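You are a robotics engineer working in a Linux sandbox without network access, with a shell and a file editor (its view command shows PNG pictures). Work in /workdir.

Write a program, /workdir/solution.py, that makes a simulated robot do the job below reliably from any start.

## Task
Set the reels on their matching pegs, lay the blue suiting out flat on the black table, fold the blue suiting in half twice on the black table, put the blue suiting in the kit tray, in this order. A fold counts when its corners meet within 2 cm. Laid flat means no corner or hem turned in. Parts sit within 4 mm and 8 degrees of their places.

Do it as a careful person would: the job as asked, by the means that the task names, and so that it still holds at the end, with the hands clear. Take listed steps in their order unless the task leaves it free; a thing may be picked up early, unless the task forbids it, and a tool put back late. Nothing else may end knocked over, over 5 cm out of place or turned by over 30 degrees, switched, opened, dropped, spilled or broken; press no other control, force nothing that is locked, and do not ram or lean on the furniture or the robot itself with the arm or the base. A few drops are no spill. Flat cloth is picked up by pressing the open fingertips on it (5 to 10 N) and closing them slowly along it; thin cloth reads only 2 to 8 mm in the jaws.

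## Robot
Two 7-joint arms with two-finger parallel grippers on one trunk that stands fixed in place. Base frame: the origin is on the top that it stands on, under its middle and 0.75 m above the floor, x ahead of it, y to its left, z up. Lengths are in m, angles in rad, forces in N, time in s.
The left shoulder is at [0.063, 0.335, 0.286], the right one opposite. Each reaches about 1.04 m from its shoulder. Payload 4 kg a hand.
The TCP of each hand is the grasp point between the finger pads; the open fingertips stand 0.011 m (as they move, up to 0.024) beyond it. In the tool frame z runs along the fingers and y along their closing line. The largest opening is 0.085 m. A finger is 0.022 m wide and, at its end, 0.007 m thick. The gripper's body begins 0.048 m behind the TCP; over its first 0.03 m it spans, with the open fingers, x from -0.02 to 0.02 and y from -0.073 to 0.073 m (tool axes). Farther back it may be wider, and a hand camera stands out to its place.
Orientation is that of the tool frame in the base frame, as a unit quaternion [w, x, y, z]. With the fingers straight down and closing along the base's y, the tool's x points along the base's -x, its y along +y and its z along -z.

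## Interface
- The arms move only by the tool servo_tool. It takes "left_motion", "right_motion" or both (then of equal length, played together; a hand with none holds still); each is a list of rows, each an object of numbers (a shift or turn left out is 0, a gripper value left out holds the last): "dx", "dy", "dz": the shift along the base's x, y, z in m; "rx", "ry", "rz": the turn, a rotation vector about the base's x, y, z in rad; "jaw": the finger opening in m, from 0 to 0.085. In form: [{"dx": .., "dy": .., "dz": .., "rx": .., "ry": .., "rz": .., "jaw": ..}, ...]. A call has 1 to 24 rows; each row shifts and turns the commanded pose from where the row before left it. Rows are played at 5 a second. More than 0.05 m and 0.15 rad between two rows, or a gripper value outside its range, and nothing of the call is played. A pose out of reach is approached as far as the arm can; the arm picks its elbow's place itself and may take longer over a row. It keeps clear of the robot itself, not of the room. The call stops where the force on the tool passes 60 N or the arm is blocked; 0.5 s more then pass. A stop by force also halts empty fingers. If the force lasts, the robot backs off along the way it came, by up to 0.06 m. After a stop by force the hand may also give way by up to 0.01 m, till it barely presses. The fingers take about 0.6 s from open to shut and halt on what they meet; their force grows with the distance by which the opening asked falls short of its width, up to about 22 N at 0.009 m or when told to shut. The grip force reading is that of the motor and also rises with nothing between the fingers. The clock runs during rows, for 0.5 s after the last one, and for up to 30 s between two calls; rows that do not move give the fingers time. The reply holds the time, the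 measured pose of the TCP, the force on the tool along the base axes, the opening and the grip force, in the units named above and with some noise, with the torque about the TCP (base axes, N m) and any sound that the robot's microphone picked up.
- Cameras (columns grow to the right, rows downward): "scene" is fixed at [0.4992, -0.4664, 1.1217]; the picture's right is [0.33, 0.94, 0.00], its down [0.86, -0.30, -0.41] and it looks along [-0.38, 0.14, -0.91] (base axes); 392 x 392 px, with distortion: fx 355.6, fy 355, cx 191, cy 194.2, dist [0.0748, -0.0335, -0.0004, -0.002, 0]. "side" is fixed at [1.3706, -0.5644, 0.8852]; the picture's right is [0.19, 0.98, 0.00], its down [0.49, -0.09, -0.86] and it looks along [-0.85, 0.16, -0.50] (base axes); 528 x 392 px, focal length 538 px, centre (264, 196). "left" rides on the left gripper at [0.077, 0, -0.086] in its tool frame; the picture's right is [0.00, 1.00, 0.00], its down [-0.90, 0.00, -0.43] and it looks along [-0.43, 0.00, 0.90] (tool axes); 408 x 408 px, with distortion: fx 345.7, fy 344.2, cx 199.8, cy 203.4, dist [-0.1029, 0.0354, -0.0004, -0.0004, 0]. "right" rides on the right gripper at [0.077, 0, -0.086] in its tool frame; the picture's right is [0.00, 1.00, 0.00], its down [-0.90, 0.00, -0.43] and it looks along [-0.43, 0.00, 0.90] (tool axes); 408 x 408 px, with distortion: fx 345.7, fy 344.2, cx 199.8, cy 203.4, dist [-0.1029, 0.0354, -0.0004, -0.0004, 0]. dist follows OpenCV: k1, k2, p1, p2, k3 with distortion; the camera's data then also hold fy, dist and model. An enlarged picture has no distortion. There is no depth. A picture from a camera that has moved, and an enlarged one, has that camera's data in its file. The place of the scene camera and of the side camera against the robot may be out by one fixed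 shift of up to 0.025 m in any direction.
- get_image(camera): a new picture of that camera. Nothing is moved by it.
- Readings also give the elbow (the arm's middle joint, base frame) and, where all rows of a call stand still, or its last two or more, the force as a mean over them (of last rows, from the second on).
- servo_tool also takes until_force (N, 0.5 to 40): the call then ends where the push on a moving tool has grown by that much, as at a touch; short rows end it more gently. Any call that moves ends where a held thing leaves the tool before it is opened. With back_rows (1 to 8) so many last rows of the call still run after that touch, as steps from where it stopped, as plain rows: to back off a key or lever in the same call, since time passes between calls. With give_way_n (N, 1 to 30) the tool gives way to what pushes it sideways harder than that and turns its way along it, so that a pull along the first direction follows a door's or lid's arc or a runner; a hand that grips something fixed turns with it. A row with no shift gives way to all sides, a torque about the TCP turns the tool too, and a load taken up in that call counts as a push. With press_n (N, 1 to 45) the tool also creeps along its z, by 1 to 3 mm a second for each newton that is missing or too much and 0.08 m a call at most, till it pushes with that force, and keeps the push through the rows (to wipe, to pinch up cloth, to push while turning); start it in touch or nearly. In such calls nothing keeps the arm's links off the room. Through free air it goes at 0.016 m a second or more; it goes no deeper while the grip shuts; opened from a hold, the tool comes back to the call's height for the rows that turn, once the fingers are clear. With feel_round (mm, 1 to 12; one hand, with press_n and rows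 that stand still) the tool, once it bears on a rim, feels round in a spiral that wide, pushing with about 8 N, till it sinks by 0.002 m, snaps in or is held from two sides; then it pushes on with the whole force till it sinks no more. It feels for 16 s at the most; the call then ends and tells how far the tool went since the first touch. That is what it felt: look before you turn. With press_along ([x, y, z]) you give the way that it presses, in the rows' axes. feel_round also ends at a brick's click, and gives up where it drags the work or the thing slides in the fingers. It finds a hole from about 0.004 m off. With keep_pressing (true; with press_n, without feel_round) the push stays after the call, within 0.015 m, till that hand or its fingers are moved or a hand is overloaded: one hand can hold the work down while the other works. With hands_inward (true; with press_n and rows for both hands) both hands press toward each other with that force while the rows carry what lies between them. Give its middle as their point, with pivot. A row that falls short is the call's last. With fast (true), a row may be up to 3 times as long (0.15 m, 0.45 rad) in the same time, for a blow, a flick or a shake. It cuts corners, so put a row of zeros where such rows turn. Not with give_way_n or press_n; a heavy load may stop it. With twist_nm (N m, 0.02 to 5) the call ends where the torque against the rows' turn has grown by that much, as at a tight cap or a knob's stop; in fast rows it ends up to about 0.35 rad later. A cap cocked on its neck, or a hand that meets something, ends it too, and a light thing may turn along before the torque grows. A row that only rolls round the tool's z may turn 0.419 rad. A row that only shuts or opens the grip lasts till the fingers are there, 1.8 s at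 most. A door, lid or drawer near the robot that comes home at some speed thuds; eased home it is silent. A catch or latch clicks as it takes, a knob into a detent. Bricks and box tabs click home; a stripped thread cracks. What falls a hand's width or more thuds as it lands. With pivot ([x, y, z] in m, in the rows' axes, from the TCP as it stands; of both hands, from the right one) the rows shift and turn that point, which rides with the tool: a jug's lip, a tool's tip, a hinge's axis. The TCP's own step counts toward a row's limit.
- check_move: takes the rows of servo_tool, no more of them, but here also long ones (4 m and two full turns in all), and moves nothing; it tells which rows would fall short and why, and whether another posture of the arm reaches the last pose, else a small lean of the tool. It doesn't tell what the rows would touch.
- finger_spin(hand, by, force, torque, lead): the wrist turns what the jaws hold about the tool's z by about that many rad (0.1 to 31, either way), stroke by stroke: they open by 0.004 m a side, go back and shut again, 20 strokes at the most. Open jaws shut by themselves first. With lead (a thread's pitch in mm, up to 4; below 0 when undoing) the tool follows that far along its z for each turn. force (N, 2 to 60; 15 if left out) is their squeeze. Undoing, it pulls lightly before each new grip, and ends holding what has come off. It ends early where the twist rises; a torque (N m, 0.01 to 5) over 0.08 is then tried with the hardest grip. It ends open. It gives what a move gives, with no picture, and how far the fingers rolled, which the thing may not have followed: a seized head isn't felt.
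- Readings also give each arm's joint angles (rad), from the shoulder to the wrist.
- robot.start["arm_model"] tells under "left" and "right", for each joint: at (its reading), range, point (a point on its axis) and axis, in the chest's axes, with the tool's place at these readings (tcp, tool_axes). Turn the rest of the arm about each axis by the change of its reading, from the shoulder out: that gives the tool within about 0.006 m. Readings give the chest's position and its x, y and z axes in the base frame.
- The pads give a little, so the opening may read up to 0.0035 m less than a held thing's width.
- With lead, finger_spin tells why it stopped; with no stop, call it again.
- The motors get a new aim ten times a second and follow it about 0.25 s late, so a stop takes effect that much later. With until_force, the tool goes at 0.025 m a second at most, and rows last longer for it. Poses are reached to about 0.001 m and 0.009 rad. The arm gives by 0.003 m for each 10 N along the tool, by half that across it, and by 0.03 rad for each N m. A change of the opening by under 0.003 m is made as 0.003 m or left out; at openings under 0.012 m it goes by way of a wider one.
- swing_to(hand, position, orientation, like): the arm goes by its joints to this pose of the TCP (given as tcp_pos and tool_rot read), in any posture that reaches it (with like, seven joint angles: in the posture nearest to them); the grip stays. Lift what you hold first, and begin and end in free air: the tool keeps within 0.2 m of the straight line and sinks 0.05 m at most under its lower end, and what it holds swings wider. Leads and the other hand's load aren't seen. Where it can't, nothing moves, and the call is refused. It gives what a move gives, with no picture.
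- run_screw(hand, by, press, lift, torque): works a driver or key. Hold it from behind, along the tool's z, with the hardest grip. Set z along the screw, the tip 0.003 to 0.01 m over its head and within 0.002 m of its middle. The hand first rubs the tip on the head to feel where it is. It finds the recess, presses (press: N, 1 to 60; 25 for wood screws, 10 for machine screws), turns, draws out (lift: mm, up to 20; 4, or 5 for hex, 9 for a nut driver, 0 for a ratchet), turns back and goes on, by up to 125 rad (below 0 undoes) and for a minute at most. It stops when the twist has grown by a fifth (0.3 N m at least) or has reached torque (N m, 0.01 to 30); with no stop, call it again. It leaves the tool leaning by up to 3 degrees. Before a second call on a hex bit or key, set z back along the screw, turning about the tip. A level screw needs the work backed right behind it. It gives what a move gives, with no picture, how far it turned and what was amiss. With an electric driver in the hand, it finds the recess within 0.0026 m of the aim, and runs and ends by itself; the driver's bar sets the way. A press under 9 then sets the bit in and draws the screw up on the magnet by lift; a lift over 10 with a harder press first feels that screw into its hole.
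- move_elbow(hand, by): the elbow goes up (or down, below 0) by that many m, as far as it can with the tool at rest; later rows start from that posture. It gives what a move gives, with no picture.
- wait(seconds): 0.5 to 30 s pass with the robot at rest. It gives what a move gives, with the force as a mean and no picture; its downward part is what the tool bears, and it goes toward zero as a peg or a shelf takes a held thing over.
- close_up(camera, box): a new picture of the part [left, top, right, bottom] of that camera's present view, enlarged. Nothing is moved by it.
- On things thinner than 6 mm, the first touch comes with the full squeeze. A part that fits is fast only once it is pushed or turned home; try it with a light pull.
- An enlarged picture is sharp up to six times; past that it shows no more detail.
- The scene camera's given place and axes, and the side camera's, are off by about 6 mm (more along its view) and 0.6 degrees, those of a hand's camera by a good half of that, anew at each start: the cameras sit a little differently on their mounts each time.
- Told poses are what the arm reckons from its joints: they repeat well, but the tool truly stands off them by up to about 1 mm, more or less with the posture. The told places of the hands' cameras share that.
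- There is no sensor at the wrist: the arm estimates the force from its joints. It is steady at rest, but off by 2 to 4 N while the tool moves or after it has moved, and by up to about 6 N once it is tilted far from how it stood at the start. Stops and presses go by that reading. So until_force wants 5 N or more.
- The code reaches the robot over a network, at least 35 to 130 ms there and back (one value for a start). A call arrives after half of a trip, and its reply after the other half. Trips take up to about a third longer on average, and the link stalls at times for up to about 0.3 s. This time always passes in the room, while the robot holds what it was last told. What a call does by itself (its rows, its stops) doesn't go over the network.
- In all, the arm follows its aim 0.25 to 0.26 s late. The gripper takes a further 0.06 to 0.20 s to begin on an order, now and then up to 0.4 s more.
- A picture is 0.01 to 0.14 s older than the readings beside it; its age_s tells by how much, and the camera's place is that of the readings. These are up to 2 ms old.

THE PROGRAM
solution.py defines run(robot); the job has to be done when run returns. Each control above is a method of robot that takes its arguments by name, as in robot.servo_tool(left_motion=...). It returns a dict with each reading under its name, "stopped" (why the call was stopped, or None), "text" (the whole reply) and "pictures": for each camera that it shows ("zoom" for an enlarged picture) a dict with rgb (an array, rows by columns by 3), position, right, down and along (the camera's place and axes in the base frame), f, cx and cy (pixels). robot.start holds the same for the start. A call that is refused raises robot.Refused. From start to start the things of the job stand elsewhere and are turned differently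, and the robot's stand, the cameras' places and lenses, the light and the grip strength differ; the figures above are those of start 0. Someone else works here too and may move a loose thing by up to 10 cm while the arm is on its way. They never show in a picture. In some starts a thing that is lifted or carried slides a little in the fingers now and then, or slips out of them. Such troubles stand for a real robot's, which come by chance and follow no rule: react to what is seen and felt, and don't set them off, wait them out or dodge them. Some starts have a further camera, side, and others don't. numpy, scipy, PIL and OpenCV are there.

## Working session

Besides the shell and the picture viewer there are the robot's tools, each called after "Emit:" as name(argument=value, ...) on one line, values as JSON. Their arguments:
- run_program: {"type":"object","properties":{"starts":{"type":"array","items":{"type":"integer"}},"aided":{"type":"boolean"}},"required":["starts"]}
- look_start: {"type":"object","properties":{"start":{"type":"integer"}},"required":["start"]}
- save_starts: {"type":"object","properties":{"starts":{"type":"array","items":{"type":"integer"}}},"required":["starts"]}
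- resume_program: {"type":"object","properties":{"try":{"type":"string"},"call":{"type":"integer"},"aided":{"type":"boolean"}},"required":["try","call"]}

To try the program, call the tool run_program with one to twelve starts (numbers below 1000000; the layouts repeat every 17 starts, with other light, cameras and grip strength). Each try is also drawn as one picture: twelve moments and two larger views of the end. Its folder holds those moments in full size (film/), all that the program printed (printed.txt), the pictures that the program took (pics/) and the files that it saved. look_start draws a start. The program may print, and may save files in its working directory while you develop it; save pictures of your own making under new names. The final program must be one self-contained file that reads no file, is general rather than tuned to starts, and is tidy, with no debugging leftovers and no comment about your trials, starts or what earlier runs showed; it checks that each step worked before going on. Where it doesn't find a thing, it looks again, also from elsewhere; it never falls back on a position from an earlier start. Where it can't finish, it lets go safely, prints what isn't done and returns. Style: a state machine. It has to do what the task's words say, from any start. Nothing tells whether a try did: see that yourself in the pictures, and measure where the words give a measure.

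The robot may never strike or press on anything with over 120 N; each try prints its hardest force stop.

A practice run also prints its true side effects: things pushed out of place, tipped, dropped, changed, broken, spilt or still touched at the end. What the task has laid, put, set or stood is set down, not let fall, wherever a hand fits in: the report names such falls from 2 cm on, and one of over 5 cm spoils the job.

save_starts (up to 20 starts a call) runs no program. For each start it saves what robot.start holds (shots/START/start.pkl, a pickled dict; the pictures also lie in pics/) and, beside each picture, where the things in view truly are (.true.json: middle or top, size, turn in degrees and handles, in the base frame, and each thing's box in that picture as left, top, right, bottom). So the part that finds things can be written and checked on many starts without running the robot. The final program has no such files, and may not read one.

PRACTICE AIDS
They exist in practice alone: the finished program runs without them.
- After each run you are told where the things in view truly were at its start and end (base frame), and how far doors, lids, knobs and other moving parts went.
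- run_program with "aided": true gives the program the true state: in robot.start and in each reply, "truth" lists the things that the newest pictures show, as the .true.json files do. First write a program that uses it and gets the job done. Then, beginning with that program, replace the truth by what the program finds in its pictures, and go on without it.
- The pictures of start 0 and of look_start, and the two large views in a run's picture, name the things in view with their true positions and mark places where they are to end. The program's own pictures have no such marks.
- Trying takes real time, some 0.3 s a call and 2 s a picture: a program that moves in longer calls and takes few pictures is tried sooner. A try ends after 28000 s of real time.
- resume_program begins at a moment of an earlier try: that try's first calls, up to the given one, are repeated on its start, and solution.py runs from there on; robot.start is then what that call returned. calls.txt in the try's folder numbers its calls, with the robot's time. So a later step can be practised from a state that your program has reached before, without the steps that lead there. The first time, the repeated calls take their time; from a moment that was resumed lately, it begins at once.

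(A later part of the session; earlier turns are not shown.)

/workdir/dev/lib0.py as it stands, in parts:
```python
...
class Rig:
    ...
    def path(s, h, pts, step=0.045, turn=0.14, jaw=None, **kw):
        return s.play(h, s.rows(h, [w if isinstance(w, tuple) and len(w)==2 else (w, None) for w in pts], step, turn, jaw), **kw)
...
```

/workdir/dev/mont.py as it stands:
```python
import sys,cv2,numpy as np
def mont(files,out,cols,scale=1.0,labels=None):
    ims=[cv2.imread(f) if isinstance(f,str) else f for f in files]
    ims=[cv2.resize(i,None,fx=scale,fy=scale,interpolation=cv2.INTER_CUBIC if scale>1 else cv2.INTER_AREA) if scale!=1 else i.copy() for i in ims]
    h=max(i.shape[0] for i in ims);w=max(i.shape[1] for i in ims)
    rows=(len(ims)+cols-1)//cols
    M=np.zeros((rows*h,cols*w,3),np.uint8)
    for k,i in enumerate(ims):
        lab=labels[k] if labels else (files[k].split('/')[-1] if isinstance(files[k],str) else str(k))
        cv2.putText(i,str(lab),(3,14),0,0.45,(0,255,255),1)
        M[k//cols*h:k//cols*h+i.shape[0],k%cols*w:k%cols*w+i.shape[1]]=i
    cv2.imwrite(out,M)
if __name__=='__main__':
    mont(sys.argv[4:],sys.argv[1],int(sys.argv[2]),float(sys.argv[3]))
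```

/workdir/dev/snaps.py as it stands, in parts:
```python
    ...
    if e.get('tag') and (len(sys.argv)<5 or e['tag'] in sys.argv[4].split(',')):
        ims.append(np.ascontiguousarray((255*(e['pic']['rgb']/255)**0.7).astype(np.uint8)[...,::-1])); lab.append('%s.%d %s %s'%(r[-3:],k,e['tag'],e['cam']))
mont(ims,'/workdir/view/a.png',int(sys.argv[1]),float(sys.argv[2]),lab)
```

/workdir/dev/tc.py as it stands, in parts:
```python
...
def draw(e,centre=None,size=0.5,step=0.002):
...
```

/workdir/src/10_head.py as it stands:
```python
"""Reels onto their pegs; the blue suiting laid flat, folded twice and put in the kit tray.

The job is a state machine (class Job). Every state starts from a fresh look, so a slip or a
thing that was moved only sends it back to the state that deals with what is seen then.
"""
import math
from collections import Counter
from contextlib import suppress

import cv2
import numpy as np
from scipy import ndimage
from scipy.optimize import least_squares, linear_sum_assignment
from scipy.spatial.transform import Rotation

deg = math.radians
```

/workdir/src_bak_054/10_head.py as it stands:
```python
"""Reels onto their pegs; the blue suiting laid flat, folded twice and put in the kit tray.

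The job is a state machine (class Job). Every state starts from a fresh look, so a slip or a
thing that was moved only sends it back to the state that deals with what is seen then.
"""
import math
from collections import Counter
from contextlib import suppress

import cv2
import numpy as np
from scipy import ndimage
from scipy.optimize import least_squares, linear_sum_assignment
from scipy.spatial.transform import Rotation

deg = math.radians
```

```bash
cd /workdir; cat dev/hook.py dev/x3.py dev/b.sh dev/seq.sh dev/sub.py; ls dev; ls | head -80
```

```text
# ---- dev hook
import pickle, time as _time
LOG, PICS, TRUTH, LENIENT = [], [], {}, False
def r3(v, n=3): return np.round(np.asarray(v, float), n).tolist()
def say(*a):
    LOG.append(' '.join(str(x) for x in a))
    open('log.txt', 'w').write('\n'.join(LOG) + '\n')
def dump(): pickle.dump(PICS, open('log.pkl', 'wb'))
_init, _call = Rig.__init__, Rig.call
def init(self, robot):
    if 'arm_model' not in robot.start:
        robot.start.update({k: v for k, v in robot.wait(seconds=0.5).items() if k != 'pictures'})
        robot.start['arm_model'] = {'left': {'point': [[0.06, 0.33, -0.1283], [0.0627, 0.3347, 0.0]]}, 'right': {'point': [[0.06, -0.33, -0.1283], [0.0569, -0.3344, 0.0]]}}
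        robot.start['pictures'] = {}
    self.ncalls = 0
    for t in robot.start.get('truth') or []: TRUTH[t['name'] + ('_top' if 'top' in t else '')] = t
    _init(self, robot)
def call(self, tool, **kw):
    self.ncalls += 1
    r = _call(self, tool, **kw)
    for t in r.get('truth') or []: TRUTH[t['name'] + ('_top' if 'top' in t else '')] = t
    if tool in ('get_image', 'close_up'):
        PICS.append(dict(cam=kw['camera'], pic=r['pictures'][kw['camera'] if tool == 'get_image' else 'zoom'], truth=r.get('truth'), tag=getattr(self, 'tag', ''), n=self.ncalls,
                         tcp={h: (self.now[h + '_tcp_pos'], self.now[h + '_tool_rot'], self.now[h + '_finger_gap']) for h in HANDS}))
    return r
Rig.__init__, Rig.call = init, call
def note(kind, **kw):
    if kind == 'cloth':
        c = kw['cloth']; t = TRUTH.get('blue suiting', {})
        say('look %d' % (len(PICS) - 1), 'open', t.get('lies_open'), 'top', t.get('top_z'), np.round(np.array(t.get('own_corners', [])) * 1000).astype(int).tolist())
        PICS[-1]['cloth'] = dict(outline=c.outline, hem=c.hem, corner=c.corner, tips=c.tips, centre=c.centre)
    else:
        PICS[-1].update(kw)
def truth(tag, quad=None):
    t = TRUTH.get('blue suiting')
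    if not t: return
    C = np.array(t['own_corners']) * 1000
    d = np.linalg.norm(C[:, None] - C[None], axis=-1)
    extra = ''
    if tag == 'flat':
        m = C[:, :2].mean(0); truth.order = [int(np.argmin(np.linalg.norm(C[:, :2] - q * 1000, axis=1))) for q in quad]
        extra = 'seen-true %s' % np.round(quad * 1000 - C[truth.order, :2]).astype(int).tolist()
    C = C[getattr(truth, 'order', [0, 1, 2, 3])]
    if tag in ('strip', 'laid', 'hang', 'left'): extra = 'R %s L %s' % ((C[1] - C[0]).round().astype(int).tolist(), (C[2] - C[3]).round().astype(int).tolist())
    if d.max() < 90: extra = 'rel %s max %d' % ((C - C.mean(0)).round().astype(int).tolist(), d.max())
    say('   T', tag, C.round().astype(int).tolist(), 'open', t.get('lies_open'), 'top', t.get('top_z'), extra)
def study(job):
    """extra looks at the open corner of a packet"""
    rig = job.rig
    if job.cloth is None: return
    c = squared_up(job.cloth.quad())
    yaw = rig.pose('right')[3]
    try:
        rig.tag = 'study'
        rig.close_up('right', [*c[1], 0.004], 0.16)
        rig.travel({'right': pose(c[1] + [0.05, -0.03], 0.15, deg(160), 0.0)}, height=0.15, strict=False)
        rig.close_up('right', [*c[1], 0.004], 0.12)
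    except Trouble as t: say('study', t)
    rig.tag = ''
def run(robot):
    global TIME_LIMIT
    TIME_LIMIT = 750
    job = Job(robot)
    try: job.run()
    finally:
        say(dict(job.visits), job.rig.now['time'])
        dump()
#!/bin/bash
# usage: b.sh [extra files]  -> solution.py = src/* + extras
cd /workdir; cat src/*.py "$@" > solution.py; python -m py_compile solution.py && wc -l solution.py
#!/bin/bash
# usage: seq.sh run : one line per start of what happened
for d in /workdir/runs/$1_*; do echo -n "${d##*start}: "; awk '/^look/{o=$4} /  quad/{printf "%s ", o} /  pull/{printf "P "} /  draw in/{printf "D "} /FLAT/{printf "FLAT "} /  spread/{printf ($6=="True"||$7=="True")?"W ":"s "} /^[a-z_]+: /{printf "<%s> ",substr($0,1,44)} /T strip/{if(!k){match($0,/R \[.*/); printf "%s ", substr($0,RSTART)}; k=1} /T flat/{k=0} /T packet/{printf "pk%s ",$NF} END{printf "t=%s",$NF}' $d/log.txt | tr -d ','; echo; done
def sub(p, pairs):
    s=open(p).read()
    for a,b in pairs:
        if isinstance(a,tuple):
            i=s.index(a[0]); j=s.index(a[1],i) if a[1] else len(s); s=s[:i]+b+s[j:]
        else:
            assert s.count(a)==1,(p,a,s.count(a)); s=s.replace(a,b)
    open(p,'w').write(s)
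b.sh
chain.py
clr.py
e1.py
e10.py
e11.py
e12.py
e13.py
e14.py
e15.py
e16.py
e17.py
e18.py
e19.py
e2.py
e3.py
e4.py
e5.py
e6.py
e7.py
e8.py
e9.py
hook.py
ik.py
ik2.py
ik3.py
last.sh
lib0.py
m.py
mesh1.py
mesh2.py
mont.py
mount.py
old_fold.py
points.py
seq.sh
snaps.py
sub.py
t1.py
t2.py
tc.py
te.py
tq.py
tt.py
tv.py
tz.py
vr.py
vz.py
x1.py
x10.py
x11.py
x12.py
x13.py
x14.py
x15.py
x16.py
x17.py
x18.py
x19.py
x2.py
x3.py
x4.py
x5.py
x6.py
x7.py
x8.py
x9.py
__pycache__
dev
pics
runs
shots
solution.py
src
src_bak_054
start0
view
```

```bash
cd /workdir
dev/seq.sh 055; cat dev/tc.py dev/tq.py dev/ik.py; ls runs | tail -20; df -h /workdir | tail -1; nproc
```

```text
510: 0.33 P 0.68 s <draw_back: too little of the suiting lies on> 0.25 P 0.35 s 0.72 W 0.97 s 0.98 FLAT R [-4 -6 1] L [-5 -21 2] D D D D D D D D D D D D D D D pk0.02 P 0.33 s <draw_back: too little of the suiting lies on> 0.24 P 0.59 t=752.0
511: 0.28 P 0.66 W 0.97 FLAT R [-4 -1 1] L [2 -10 1] pk8 pk11 t=377.5
512: 0.32 P 0.83 <spread: the pinch took no cloth 133.7> 0.78 s 0.83 s 0.88 D 0.88 W 0.99 FLAT <take_hem: the left hand fell short of its po> 0.99 D 0.99 FLAT D R [-3 9 1] L [-12 5 -1] <take_hem: the hem doesn't stand over the edg> D <draw_in: the right hand fell short of its po> D <draw_in: the right hand fell short of its po> D <draw_in: the right hand fell short of its po> D <draw_in: the right hand fell short of its po> D <draw_in: the right hand fell short of its po> D <draw_in: the right hand fell short of its po> D <draw_in: the right hand fell short of its po> D <draw_in: the right hand fell short of its po> t=592.9
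513: 0.29 P 0.69 W 0.99 FLAT <take_hem: stopped in row 1 (right hand): the> 1.0 D 1.0 FLAT R [1 -1 1] L [-4 -4 1] pk9 pk11 t=450.6
514: 0.37 P 0.49 s 0.85 D 0.85 D 0.85 D 0.85 D 0.85 D 0.85 W 0.45 P 0.43 s 0.82 D 0.83 s 0.88 D 0.87 s 0.87 D 0.88 s 0.88 D 0.88 s 0.88 D 0.88 P 0.41 s 0.76 D 0.76 s 0.87 D 0.87 s t=783.8
515: 0.29 P 0.7 W 0.99 FLAT R [-1 2 7] L [-9 2 2] D pk11 pk10 t=380.2
516: 0.33 P 0.77 s 0.98 FLAT <take_hem: the left hand fell short of its po> 0.98 D 0.99 FLAT D R [0 11 1] L [-7 5 -2] pk16 pk12 t=458.7
517: 0.29 P 0.62 s 0.66 s 0.68 s 0.68 s 0.87 D 0.88 s 0.95 P 0.35 s 0.94 D 0.95 s 0.98 D 0.97 W 0.98 D 0.98 s 0.99 FLAT R [1 11 -2] L [-5 4 0] D pk16 t=751.5
518: 0.27 P 0.73 s 0.94 W 1.0 FLAT R [-1 3 1] L [-9 5 1] <take_hem: the hem doesn't stand over the edg> D <draw_in: the right hand fell short of its po> D <draw_in: the right hand fell short of its po> D <draw_in: the right hand fell short of its po> D <draw_in: the right hand fell short of its po> D <draw_in: the right hand fell short of its po> D <draw_in: the right hand fell short of its po> D <draw_in: the right hand fell short of its po> D <draw_in: the right hand fell short of its po> t=413.4
519: 0.28 P 0.69 W 0.98 FLAT R [-1 2 5] L [2 -3 1] D pk7 pk10 t=405.7
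520: 0.3 P 0.86 <spread: stopped in row 2 (left hand): the he> 0.85 s 0.98 D 0.99 FLAT R [4 5 0] L [-1 2 0] pk19 pk19 t=427.8
521: 0.27 P 0.61 s 0.99 D 0.99 FLAT R [2 7 1] L [-4 -2 1] D pk11 pk10 t=411.0
# usage: tc.py cols scale runprefix [starts] : cloth looks of a run with holds, one row per start
import sys,glob,pickle,os
sys.path.insert(0,'/workdir/dev')
from mont import mont
exec(''.join(open(f).read() for f in ['/workdir/src/10_head.py','/workdir/src/20_geometry.py']))
def draw(e,centre=None,size=0.5,step=0.002):
    c=e.get('cloth')
    v=TopView(e['pic'],(c['centre'] if c else [0.2,-0.6]) if centre is None else centre,size,0.002,step)
    im=np.ascontiguousarray((255*(np.clip(v.rgb,0,255)/255)**0.7).astype(np.uint8)[...,::-1])
    px=lambda p:tuple(int(round(a)) for a in ((np.array(p[:2])-v.origin)/v.step)[::-1])
    if c:
        for p,h in zip(c['outline'],np.abs(c['hem'])): cv2.circle(im,px(p),0,(0,int(255*h),int(255*(1-h))),-1)
        for i in c['tips']: cv2.putText(im,'%d'%(9.99*c['corner'][i]),px(c['outline'][i]+0.014*unit(c['outline'][i]-c['centre'])+[0.007,-0.007]),0,0.4,(0,255,255),1)
    for t in e['truth'] or []:
        if t.get('name')=='blue suiting':
            for p in t['own_corners']: cv2.drawMarker(im,px(p),(255,0,255),cv2.MARKER_CROSS,7,1)
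    for h,p in (e.get('holds') or {}).items():
        d=left_of(heading(p[3]))*0.02; cv2.line(im,px(p[:2]-d),px(p[:2]+d),(0,160,255) if h=='left' else (255,255,255),2)
    return im
if __name__=='__main__':
    cols=int(sys.argv[1]); ims=[];lab=[]
    pre=sys.argv[3] if sys.argv[3]!='L' else sorted(os.listdir('/workdir/runs'))[-1][:3]
    for r in sorted(glob.glob('/workdir/runs/'+pre+'*'),key=lambda r:int(r.split('start')[-1])):
        s=r.split('start')[-1]
        if len(sys.argv)>4 and s not in sys.argv[4].split(','): continue
        if not os.path.exists(r+'/log.pkl'): continue
        for k,e in enumerate(pickle.load(open(r+'/log.pkl','rb'))):
            if 'cloth' in e: ims.append(draw(e)); lab.append('%s.%d'%(s,k))
        while len(ims)%cols and not os.environ.get('PACK'): ims.append(np.zeros((8,8,3),np.uint8)); lab.append('')
    mont(ims,'/workdir/view/a.png',cols,float(sys.argv[2]),lab)
# usage: tq.py run cols size step start:k,k,k ...
import sys,pickle,glob,numpy as np
sys.path.insert(0,'/workdir/dev')
from tc import *
ims=[];lab=[]
for a in sys.argv[5:]:
    s,ks=a.split(':'); L=pickle.load(open('/workdir/runs/%s_start%s/log.pkl'%(sys.argv[1],s),'rb'))
    for k in map(int,ks.split(',')): ims.append(draw(L[k],size=float(sys.argv[3]),step=float(sys.argv[4]))); lab.append('%s.%d'%(s,k))
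mont(ims,'/workdir/view/a.png',int(sys.argv[2]),1.0,lab)
import pickle,numpy as np
exec(''.join(open(f).read() for f in ['/workdir/src/10_head.py','/workdir/src/20_geometry.py']))
S=pickle.load(open('/workdir/shots/0/start.pkl','rb')); M=S['arm_model']; CH=np.array(S['chest position'])
def fk(h,q,all=False):
    m=M[h]; R=np.eye(3); t=np.zeros(3); pts=[]
    for a,p,ax,qq in zip(m['at'],m['point'],m['axis'],q):
        p=np.array(p); pts.append(R@p+t+CH); r=Rotation.from_rotvec(unit(ax)*(qq-a)).as_matrix()
        t=R@(p-r@p)+t; R=R@r
    T=R@np.array(m['tcp'])+t+CH; A=R@np.array(m['tool_axes']).T
    return (T,A,pts) if all else (T,A)
def ik(h,pos,A,q0=None,tries=6,seed=0):
    rg=np.array([r if r else [-9,9] for r in M[h]['range']],float); best=None; rs=np.random.RandomState(seed)
    for k in range(tries):
        s=np.array(M[h]['at'] if q0 is None else q0,float)+(rs.randn(7)*0.7 if k else 0); s=np.clip(s,rg[:,0]+.06,rg[:,1]-.06)
        def f(q):
            T,R=fk(h,q); return np.r_[T-pos,0.2*Rotation.from_matrix(R@A.T).as_rotvec(),0.0005*q[2]]
        r=least_squares(f,s,bounds=(rg[:,0]+.05,rg[:,1]-.05),max_nfev=60)
        e=np.linalg.norm(r.fun[:6])
        if best is None or e<best[0]-1e-4: best=(e,r.x)
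        if e<1e-3: break
    return best
if __name__=='__main__':
    for h in M: print(h,M[h])
    print(fk('right',M['right']['at']))
049_start305
050_start305
051_start305
052_start305
053_start305
054_start305
055_start510
055_start511
055_start512
055_start513
055_start514
055_start515
055_start516
055_start517
055_start518
055_start519
055_start520
055_start521
056_start514
057_start514
/dev/vda        252G  3.9G   78G   5% /
2
```

```bash
cd /workdir && for s in 511 512 515 518 520; do echo == $s; grep -E "T (flat|pushed|gripped|strip|look|left)|  hem|aside|edge" runs/055_start$s/log.txt | head -22 | cut -c1-190 | sed 's/, /,/g; s/open.*top [0-9.]*//'; done
```

```text
== 511
   T flat [[67,-758,1],[353,-724,2],[326,-446,0],[37,-468,1]]  seen-true [[3,-1],[-1,0],[-3,2],[-1,-2]]
  edge [0.3783,0.379] 164.8
   T pushed [[113,-710,1],[397,-705,-12],[398,-423,-12],[112,-419,1]]  
  hem {'left': [400.0,-420.0],'right': [397.0,-710.0]}
   T gripped [[113,-710,1],[402,-704,4],[403,-424,10],[112,-419,1]]  
  hem {'left': [351.0,-418.0],'right': [355.0,-704.0]}
   T look [[359,-704,0],[333,-705,56],[331,-424,58],[348,-411,0]]  
  aside 0.0 207.5 [[0.2,0.7,0.5],[-3.7,-1.0,2.4]]
   T left [[360,-705,0],[356,-706,1],[351,-420,1],[349,-410,0]]  R [-4,-1,1] L [2,-10,1]
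   T strip [[360,-705,0],[356,-706,1],[351,-420,1],[349,-410,0]]  R [-4,-1,1] L [2,-10,1]
   T strip [[68,-620,0],[65,-614,1],[352,-576,1],[361,-572,0]]  R [-3,6,1] L [-9,-4,1]
   T pushed [[108,-575,0],[106,-569,1],[394,-567,-3],[397,-563,-13]]  
  hem {'left': [399.0,-420.0],'right': [399.0,-567.0]}
   T gripped [[111,-575,0],[108,-569,1],[396,-566,3],[404,-563,6]]  
  hem {'left': [372.0,-435.0],'right': [357.0,-580.0]}
   T look [[358,-581,2],[357,-582,0],[331,-566,50],[336,-563,58]]  rel [[12,-8,-26],[12,-9,-28],[-14,7,22],[-10,10,30]] max 64
  aside -0.01 276.9 [[-0.6,-2.5,0.1],[-4.1,0.6,3.8]]
   T left [[358,-581,1],[357,-583,0],[353,-577,2],[361,-576,1]]  rel [[1,-2,0],[0,-4,-1],[-4,2,1],[4,3,0]] max 8
   T pushed [[398,-577,-7],[394,-578,-11],[395,-574,0],[400,-571,-8]]  rel [[1,-2,0],[-3,-3,-4],[-2,1,6],[3,4,-2]] max 11
  hem {'right': [399.0,-579.0]}
   T gripped [[401,-576,0],[399,-578,-6],[396,-573,1],[404,-571,1]]  rel [[1,-2,1],[-1,-4,-5],[-4,2,2],[4,4,2]] max 11
   T left [[283,-166,6],[281,-168,5],[272,-166,7],[283,-162,6]]  rel [[3,0,0],[1,-2,-1],[-8,0,1],[3,4,0]] max 11
== 512
   T flat [[66,-748,9],[358,-745,0],[360,-458,0],[70,-456,9]]  seen-true [[-1,-2],[-3,-2],[3,0],[-1,5]]
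  edge [0.359,0.3589] 311.8
   T pushed [[97,-727,9],[385,-714,0],[378,-422,0],[87,-437,12]]  
  hem {'left': [376.0,-422.0],'right': [385.0,-715.0]}
   T flat [[45,-727,9],[335,-710,0],[324,-422,0],[34,-435,9]]  seen-true [[0,-2],[-2,-2],[4,0],[-2,4]]
  edge [0.3802,0.3803] 374.4
   T pushed [[112,-720,9],[399,-708,-13],[391,-422,-13],[108,-428,11]]  
  hem {'left': [394.0,-423.0],'right': [401.0,-711.0]}
   T gripped [[113,-719,9],[404,-707,2],[396,-420,7],[110,-427,11]]  
  hem {'left': [387.0,-423.0],'right': [393.0,-717.0]}
   T look [[389,-717,-16],[335,-707,56],[326,-420,54],[391,-428,-26]]  
  hem {'left': [387.0,-424.0],'right': [384.0,-719.0]}
   T look [[383,-719,-1],[336,-707,58],[326,-420,55],[390,-427,0]]  
  aside -0.001 429.6 [[4.1,-0.2,1.4],[1.1,2.5,0.6]]
   T left [[385,-719,0],[383,-711,2],[381,-421,0],[391,-426,0]]  R [-2,8,2] L [-10,5,0]
   T strip [[349,-720,0],[346,-711,1],[343,-422,0],[355,-427,1]]  R [-3,9,1] L [-12,5,-1]
   T strip [[62,-605,0],[70,-602,1],[361,-569,0],[358,-581,1]]  R [8,3,1] L [3,12,-1]
   T pushed [[105,-589,0],[113,-586,1],[403,-554,-6],[396,-566,-11]]  
  hem {'left': [390.0,-425.0],'right': [405.0,-573.0]}
take_hem: the hem doesn't stand over the edge as it should 489.0
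== 515
   T flat [[47,-762,0],[339,-780,6],[359,-496,0],[64,-470,2]]  seen-true [[3,0],[-2,-1],[-1,2],[0,1]]
  edge [0.3801,0.3791] 160.2
   T pushed [[114,-717,0],[402,-711,-11],[397,-423,-11],[104,-427,2]]  
  hem {'left': [398.0,-422.0],'right': [399.0,-713.0]}
   T gripped [[114,-717,0],[405,-712,3],[401,-422,8],[104,-427,2]]  
  hem {'left': [383.0,-430.0],'right': [364.0,-723.0]}
   T look [[366,-722,0],[336,-712,58],[329,-423,58],[385,-431,-1]]  
  aside -0.005 201.7 [[0.9,0.0,0.7],[1.6,-2.1,3.6]]
   T left [[366,-722,0],[365,-720,7],[381,-428,2],[390,-430,0]]  R [-1,2,7] L [-9,2,2]
   T strip [[366,-722,0],[365,-720,7],[381,-428,2],[390,-430,0]]  R [-1,2,7] L [-9,2,2]
   T strip [[58,-608,0],[60,-606,4],[355,-589,1],[354,-599,0]]  R [2,2,4] L [1,10,1]
   T pushed [[109,-580,0],[110,-578,4],[401,-559,-10],[398,-570,-13]]  
  hem {'left': [395.0,-423.0],'right': [400.0,-570.0]}
   T gripped [[115,-579,0],[117,-577,4],[407,-555,8],[407,-565,6]]  
  hem {'left': [374.0,-415.0],'right': [377.0,-560.0]}
   T look [[380,-562,1],[379,-560,0],[336,-555,60],[337,-565,59]]  rel [[22,-2,-29],[21,0,-30],[-22,6,30],[-21,-4,29]] max 73
  aside 0.005 269.2 [[0.0,-0.4,2.8],[1.3,0.2,2.5]]
   T left [[381,-562,1],[381,-560,0],[381,-551,2],[382,-559,1]]  rel [[0,-4,0],[0,-2,-1],[0,7,1],[1,-1,0]] max 11
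   T pushed [[399,-562,-6],[394,-561,-12],[400,-551,-2],[400,-560,-7]]  rel [[1,-4,1],[-4,-2,-5],[2,8,5],[2,-2,0]] max 15
  hem {'right': [399.0,-562.0]}
   T gripped [[403,-561,-3],[402,-560,-7],[403,-551,3],[404,-559,-3]]  rel [[0,-3,0],[-1,-2,-4],[0,7,6],[1,-1,0]] max 13
   T left [[329,-157,6],[329,-156,5],[322,-149,7],[330,-156,6]]  rel [[2,-2,0],[2,-2,-1],[-6,6,1],[2,-2,0]] max 10
== 518
   T flat [[56,-751,2],[348,-764,0],[360,-475,0],[67,-457,1]]  seen-true [[0,-2],[-1,-2],[2,-1],[-2,3]]
  edge [0.38,0.3794] 227.7
   T pushed [[113,-714,2],[399,-712,-11],[395,-421,-12],[105,-422,1]]  
  hem {'left': [396.0,-420.0],'right': [404.0,-713.0]}
   T gripped [[113,-714,2],[405,-711,4],[398,-420,7],[105,-422,1]]  
  hem {'left': [379.0,-434.0],'right': [362.0,-727.0]}
   T look [[359,-727,2],[336,-711,57],[328,-419,55],[381,-436,0]]  
  aside -0.01 272.3 [[1.2,2.9,0.7],[0.2,0.4,0.3]]
   T left [[364,-727,0],[363,-724,1],[374,-430,1],[383,-435,0]]  R [-1,3,1] L [-9,5,1]
   T strip [[364,-727,0],[363,-724,1],[374,-430,1],[383,-435,0]]  R [-1,3,1] L [-9,5,1]
   T strip [[59,-607,0],[62,-606,1],[358,-581,1],[354,-591,0]]  R [3,1,1] L [4,10,1]
   T pushed [[106,-585,0],[109,-585,1],[399,-556,-11],[395,-567,-11]]  
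  hem {'left': [391.0,-422.0],'right': [402.0,-569.0]}
take_hem: the hem doesn't stand over the edge as it should 322.3
== 520
   T flat [[82,-797,0],[370,-733,1],[310,-453,0],[27,-509,4]]  seen-true [[1,1],[-2,-2],[3,0],[0,2]]
  edge [0.3786,0.3787] 203.1
   T pushed [[110,-717,0],[404,-708,-5],[395,-420,-7],[110,-425,4]]  
  hem {'left': [398.0,-426.0],'right': [403.0,-708.0]}
   T gripped [[110,-716,0],[406,-706,5],[398,-420,10],[111,-424,4]]  
  hem {'left': [359.0,-422.0],'right': [361.0,-712.0]}
   T look [[360,-713,0],[336,-706,58],[325,-419,58],[359,-423,0]]  
  aside 0.0 250.0 [[-0.5,0.1,2.7],[-1.3,-1.5,1.7]]
   T left [[360,-713,0],[364,-708,0],[358,-419,0],[359,-421,0]]  R [4,5,0] L [-1,2,0]
   T strip [[360,-713,0],[364,-708,0],[358,-419,0],[359,-421,0]]  R [4,5,0] L [-1,2,0]
   T strip [[63,-608,0],[68,-611,0],[359,-575,1],[358,-576,0]]  R [5,-3,0] L [1,1,1]
   T pushed [[107,-578,0],[111,-581,0],[400,-563,-11],[390,-564,-16]]  
  hem {'left': [397.0,-427.0],'right': [402.0,-570.0]}
   T gripped [[108,-578,0],[113,-581,0],[406,-562,7],[386,-555,2]]  
  hem {'left': [364.0,-435.0],'right': [360.0,-583.0]}
   T look [[359,-578,1],[352,-584,0],[334,-562,58],[324,-555,43]]  rel [[17,-8,-24],[10,-14,-26],[-8,8,32],[-18,15,18]] max 64
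  aside -0.007 324.3 [[-0.7,-0.7,2.9],[-1.3,-0.3,2.3]]
   T left [[363,-578,1],[356,-583,0],[363,-570,13],[358,-564,1]]  rel [[3,-4,-3],[-4,-9,-4],[3,4,9],[-2,10,-3]] max 19
   T pushed [[395,-576,-11],[392,-582,-7],[401,-570,-1],[391,-563,-6]]  rel [[0,-3,-5],[-3,-9,-1],[6,3,5],[-4,10,0]] max 19
  hem {'right': [401.0,-580.0]}
   T gripped [[401,-576,-3],[394,-581,-6],[402,-570,10],[395,-563,1]]  rel [[3,-4,-4],[-4,-8,-6],[4,2,10],[-3,10,0]] max 21
   T left [[319,-87,6],[314,-94,5],[313,-85,15],[307,-76,6]]  rel [[6,-2,-2],[1,-8,-3],[0,0,7],[-6,10,-2]] max 19
```

```bash
cd /workdir && cat > dev/ap.py <<'E'
# usage: ap.py cols scale runs... : looks right after a pull
import sys,pickle,glob,re
sys.path.insert(0,'/workdir/dev')
from tc import *
ims=[];lab=[]
for run in sys.argv[3:]:
  for r in sorted(glob.glob('/workdir/runs/'+run+'*')):
    L=pickle.load(open(r+'/log.pkl','rb')); T=open(r+'/log.txt').read().split('\n'); n=0
    for i,l in enumerate(T):
        if l.startswith('  pull'):
            nx=[m for m in T[i:] if m.startswith('look')]
            if not nx or n: continue
            n+=1
            k=int(nx[0].split()[1]); ims.append(draw(L[k],centre=[0.17,-0.63],size=0.5)); lab.append('%s.%d g%.1f %s'%(r.split('start')[-1],k,1000*float(re.findall(r'[\d.]+',l)[0]),nx[0].split()[3]))
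mont(ims,'/workdir/view/a.png',int(sys.argv[1]),float(sys.argv[2]),lab)
E
python dev/ap.py 6 1.0 039 055; grep -h "  pull" runs/039*/log.txt runs/055*/log.txt | tr -d '\n'; echo; grep -h "  spread" runs/055*/log.txt | awk '{printf "%s%s%s ",$2,$3,$6}'
```

```text
  pull [0.002]  pull [0.0017]  pull [0.0017]  pull [0.0019]  pull [0.0019]  pull [0.0015]  pull [0.0015]  pull [0.0023]  pull [0.0021]  pull [0.0016]  pull [0.0021]  pull [0.0021]  pull [0.0032]  pull [0.0021]  pull [0.0022]  pull [0.002]  pull [0.002]  pull [0.0016]  pull [0.002]  pull [0.0024]  pull [0.0026]  pull [0.0016]  pull [0.0015]  pull [0.002]  pull [0.002]  pull [0.002]  pull [0.002]  pull [0.0015]  pull [0.0015]  pull [0.0021]  pull [0.0021]  pull [0.0021]  pull [0.0023]  pull [0.0021]  pull [0.002]  pull [0.0019]  pull [0.0016]  pull [0.0019]  pull [0.0016]  pull [0.0021]  pull [0.002]  pull [0.002]  pull [0.002]  pull [0.0017]  pull [0.0019]  pull [0.002]  pull [0.0019]
[0.0021,0.0023]False [0.0023,0.0027]False [0.0017,0.0021]True [0.0023,0.0021]False [0.0027,0.0023]False [0.0024,0.0015]True [0.002,0.002]False [0.002,0.002]False [0.0016,0.002]True [0.0019,0.0019]True [0.0019,0.0083]False [0.0013,0.0016]True [0.0016,0.0026]False [0.0016,0.0032]False [0.0016,0.0019]False [0.0016,0.0019]False [0.0016,0.0035]False [0.0019,0.0019]False [0.0019,0.0019]False [0.0016,0.0019]False [0.0021,0.0021]True [0.002,0.002]False [0.0024,0.002]False [0.002,0.002]False [0.0028,0.002]False [0.002,0.002]False [0.0016,0.0016]False [0.0016,0.0024]False [0.002,0.002]False [0.002,0.002]True [0.0016,0.002]False [0.0017,0.002]False [0.002,0.002]True [0.0019,0.0019]True [0.0088,0.002]False [0.0019,0.0024]False 
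```

View /workdir/view/a.png

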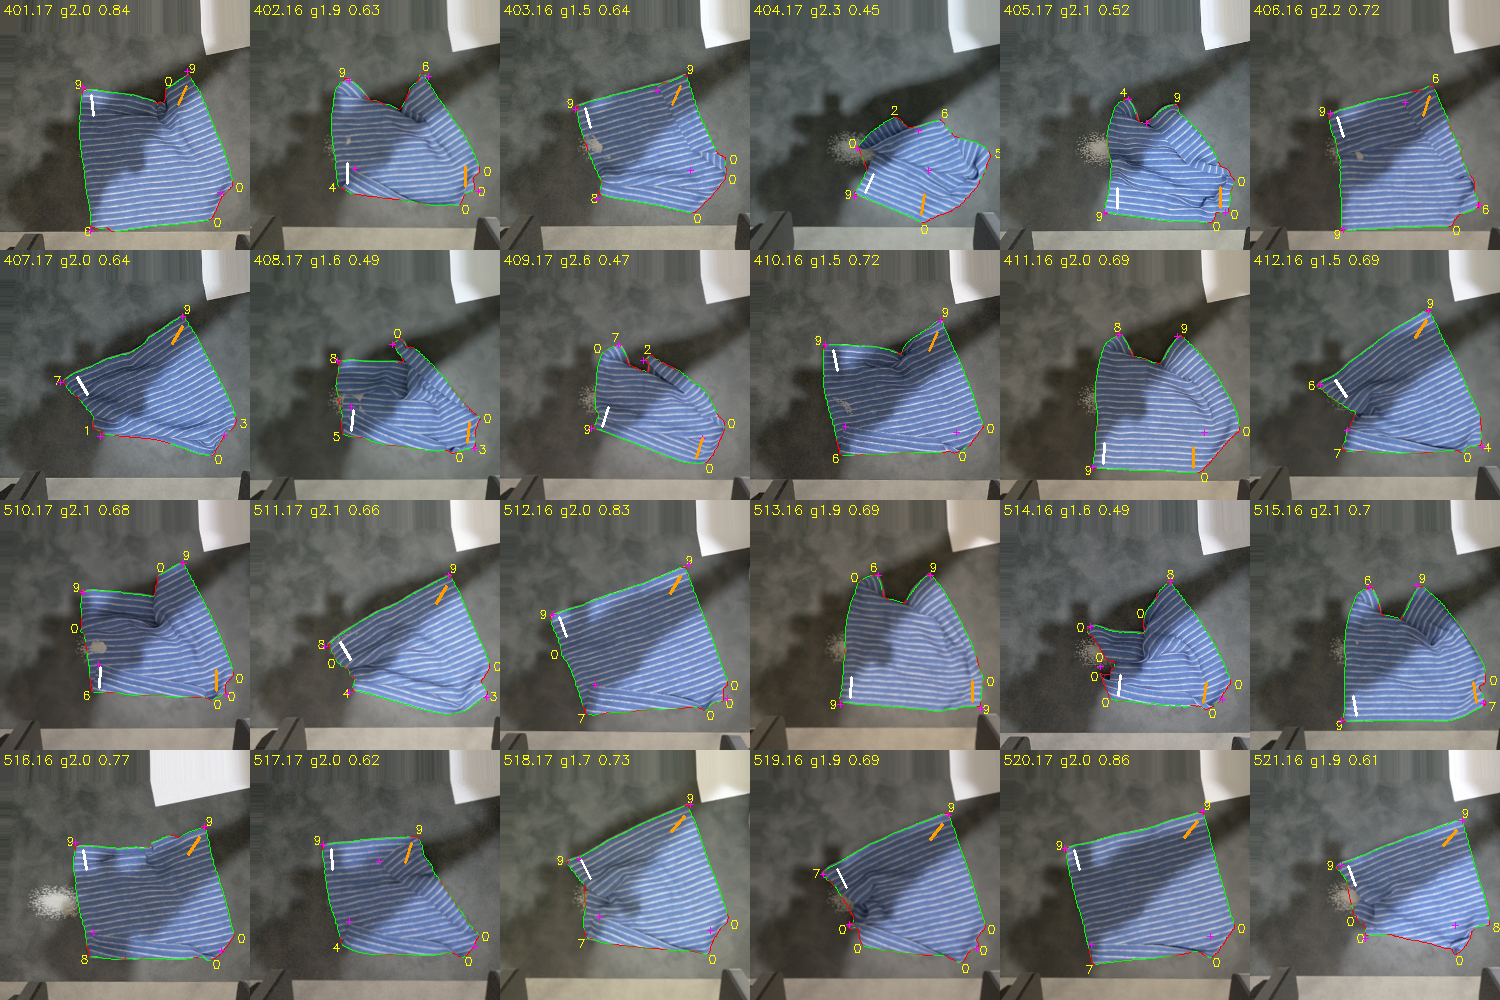

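```bash
cd /workdir && echo PACKETS; for f in runs/05[345]*/log.txt runs/039*/log.txt; do awk -v f=$(basename $(dirname $f)) '/T packet/{m=$NF} /^  packet/{print f, "max", m, $0}' $f; done | sed 's/, /,/g; s/0\.//g; s/ t .*//' ; echo FLATS; for f in runs/055*/log.txt; do awk -v f=$(basename $(dirname $f)) '/^look/{o=$4} /^  quad/{if(o>0.93) print f, o, $0}' $f; done | sed 's/, /,/g; s/0\.//g'; echo STRIPS;  for f in runs/055*/log.txt; do awk -v f=$(basename $(dirname $f)) '/T flat/{k=0} /T strip/{match($0,/R \[.*/); r=substr($0,RSTART)} /^  strip/{if(!k) print f, r, $0; k=1}' $f; done | sed 's/, /,/g; s/0\.//g'
```

```text
PACKETS
053_start305 max 12   packet [146,145,149,146] [004,003,004] 247
054_start305 max 11   packet [146,146,147,147] [006,002,004] 247
055_start510 max 02   packet [148,178,174,151] [015,021,029] 306
055_start511 max 8   packet [149,145,149,149] [005,004,006] 251
055_start511 max 11   packet [149,145,146,147] [005,002,004] 247
055_start513 max 9   packet [147,144,151,148] [003,006,01] 251
055_start513 max 11   packet [146,146,148,146] [007,003,009] 248
055_start515 max 11   packet [148,146,15,147] [003,002,01] 252
055_start515 max 10   packet [148,146,149,148] [004,002,005] 25
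055_start516 max 16   packet [148,145,153,148] [006,002,0] 253
055_start516 max 12   packet [153,143,148,148] [007,002,003] 251
055_start517 max 16   packet [154,155,154,148] [01,001,003] 265
055_start519 max 7   packet [153,15,15,147] [004,004,007] 259
055_start519 max 10   packet [15,149,147,148] [006,002,005] 253
055_start520 max 19   packet [149,148,15,149] [005,004,005] 255
055_start520 max 19   packet [149,15,146,145] [006,001,004] 25
055_start521 max 11   packet [15,151,149,146] [004,002,006] 255
055_start521 max 10   packet [149,149,147,146] [005,001,004] 249
039_start405 max 026   packet [166,171,172,139] [031,003,005] 277
039_start406 max 22   packet [155,153,148,145] [01,004,011] 256
039_start406 max 28   packet [158,193,154,138] [045,016,023] 262
039_start410 max 033   packet [123,23,2,146] [018,006,067] 315
039_start411 max 18   packet [151,164,152,145] [018,002,009] 263
FLATS
055_start510 97   quad [295,289,297,289] [018,004,019] area 965 margin 014
055_start510 98   quad [3,295,292,296] [011,003,003] area 992 margin 014
055_start511 97   quad [292,288,294,287] [008,006,007] area 956 margin 022
055_start512 99   quad [296,291,293,294] [004,005,004] area 982 margin 01
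055_start512 99   quad [291,296,293,294] [004,004,004] area 983 margin -031
055_start512 99   quad [296,291,295,294] [005,003,008] area 984 margin 03
055_start513 99   quad [295,293,296,294] [004,002,002] area 989 margin 009
055_start513 1.0   quad [292,296,296,295] [005,002,001] area 989 margin -034
055_start513 1.0   quad [295,293,297,293] [006,002,002] area 989 margin 022
055_start515 99   quad [298,29,293,296] [006,003,002] area 984 margin 015
055_start516 98   quad [293,291,296,294] [011,004,009] area 98 margin 015
055_start516 98   quad [287,294,297,293] [009,003,01] area 973 margin -027
055_start516 99   quad [292,29,296,293] [01,003,012] area 976 margin 026
055_start517 95   quad [302,292,289,289] [016,002,016] area 969 margin 014
055_start517 94   quad [291,287,3,284] [028,003,016] area 935 margin -025
055_start517 95   quad [301,284,298,282] [022,005,002] area 958 margin 002
055_start517 98   quad [304,291,294,287] [025,003,008] area 975 margin -019
055_start517 97   quad [305,289,296,287] [025,003,007] area 977 margin 017
055_start517 98   quad [305,292,294,288] [026,003,008] area 979 margin -019
055_start517 98   quad [305,289,295,287] [026,003,007] area 978 margin 015
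055_start517 99   quad [302,29,299,295] [008,002,007] area 997 margin 009
055_start518 94   quad [299,256,296,303] [012,007,023] area 942 margin 019
055_start518 1.0   quad [297,294,296,298] [005,003,002] area 999 margin 011
055_start519 98   quad [297,292,298,296] [009,005,003] area 995 margin 01
055_start520 98   quad [278,288,301,295] [008,003,015] area 956 margin -03
055_start520 99   quad [293,287,296,296] [008,003,002] area 978 margin 004
055_start521 99   quad [292,287,293,292] [006,004,002] area 962 margin -012
055_start521 99   quad [292,287,293,292] [006,004,001] area 964 margin 013
STRIPS
055_start510 R [-4,-6,1] L [-5,-21,2]   strip [142,3,147,302] [004,002,005] 504
055_start511 R [-4,-1,1] L [2,-10,1]   strip [141,296,142,302] [006,004,005] 49
055_start512 R [-3,9,1] L [-12,5,-1]   strip [146,296,148,309] [006,005,001] 505
055_start513 R [1,-1,1] L [-4,-4,1]   strip [145,296,15,303] [004,002,002] 5
055_start515 R [-1,2,7] L [-9,2,2]   strip [146,297,148,307] [004,003,0] 5
055_start516 R [0,11,1] L [-7,5,-2]   strip [147,3,144,297] [006,003,002] 495
055_start517 R [1,11,-2] L [-5,4,0]   strip [147,299,151,302] [004,002,001] 512
055_start518 R [-1,3,1] L [-9,5,1]   strip [148,297,15,309] [006,003,001] 509
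055_start519 R [-1,2,5] L [2,-3,1]   strip [144,297,15,306] [003,002,0] 507
055_start520 R [4,5,0] L [-1,2,0]   strip [143,292,146,302] [005,002,002] 496
055_start521 R [2,7,1] L [-4,-2,1]   strip [146,293,148,301] [004,002,001] 494
```

```bash
cd /workdir && cat > dev/fl.py <<'E'
# usage: fl.py cols step runs... : looks accepted as flat
import sys,pickle,glob,re
sys.path.insert(0,'/workdir/dev')
from tc import *
ims=[];lab=[]
for run in sys.argv[3:]:
  for r in sorted(glob.glob('/workdir/runs/'+run+'*')):
    L=pickle.load(open(r+'/log.pkl','rb')); T=open(r+'/log.txt').read().split('\n'); n=0
    for i,l in enumerate(T):
        if l.startswith('  FLAT') and not n:
            nx=[m for m in T[:i] if m.startswith('look')][-1]; n+=1
            k=int(nx.split()[1]); e=dict(L[k]); c=e.pop('cloth'); e['truth']=None
            ims.append(draw(e,centre=c['centre'],size=0.38,step=float(sys.argv[2]))); lab.append('%s.%d %s %s'%(r.split('start')[-1],k,nx.split()[3],re.findall(r'\] (\[.*\])',T[i-1])[0].replace('0.0','').replace(' ','')))
mont(ims,'/workdir/view/a.png',int(sys.argv[1]),1.0,lab)
E
python dev/fl.py 4 0.001 055
```

```text
(no output)
```

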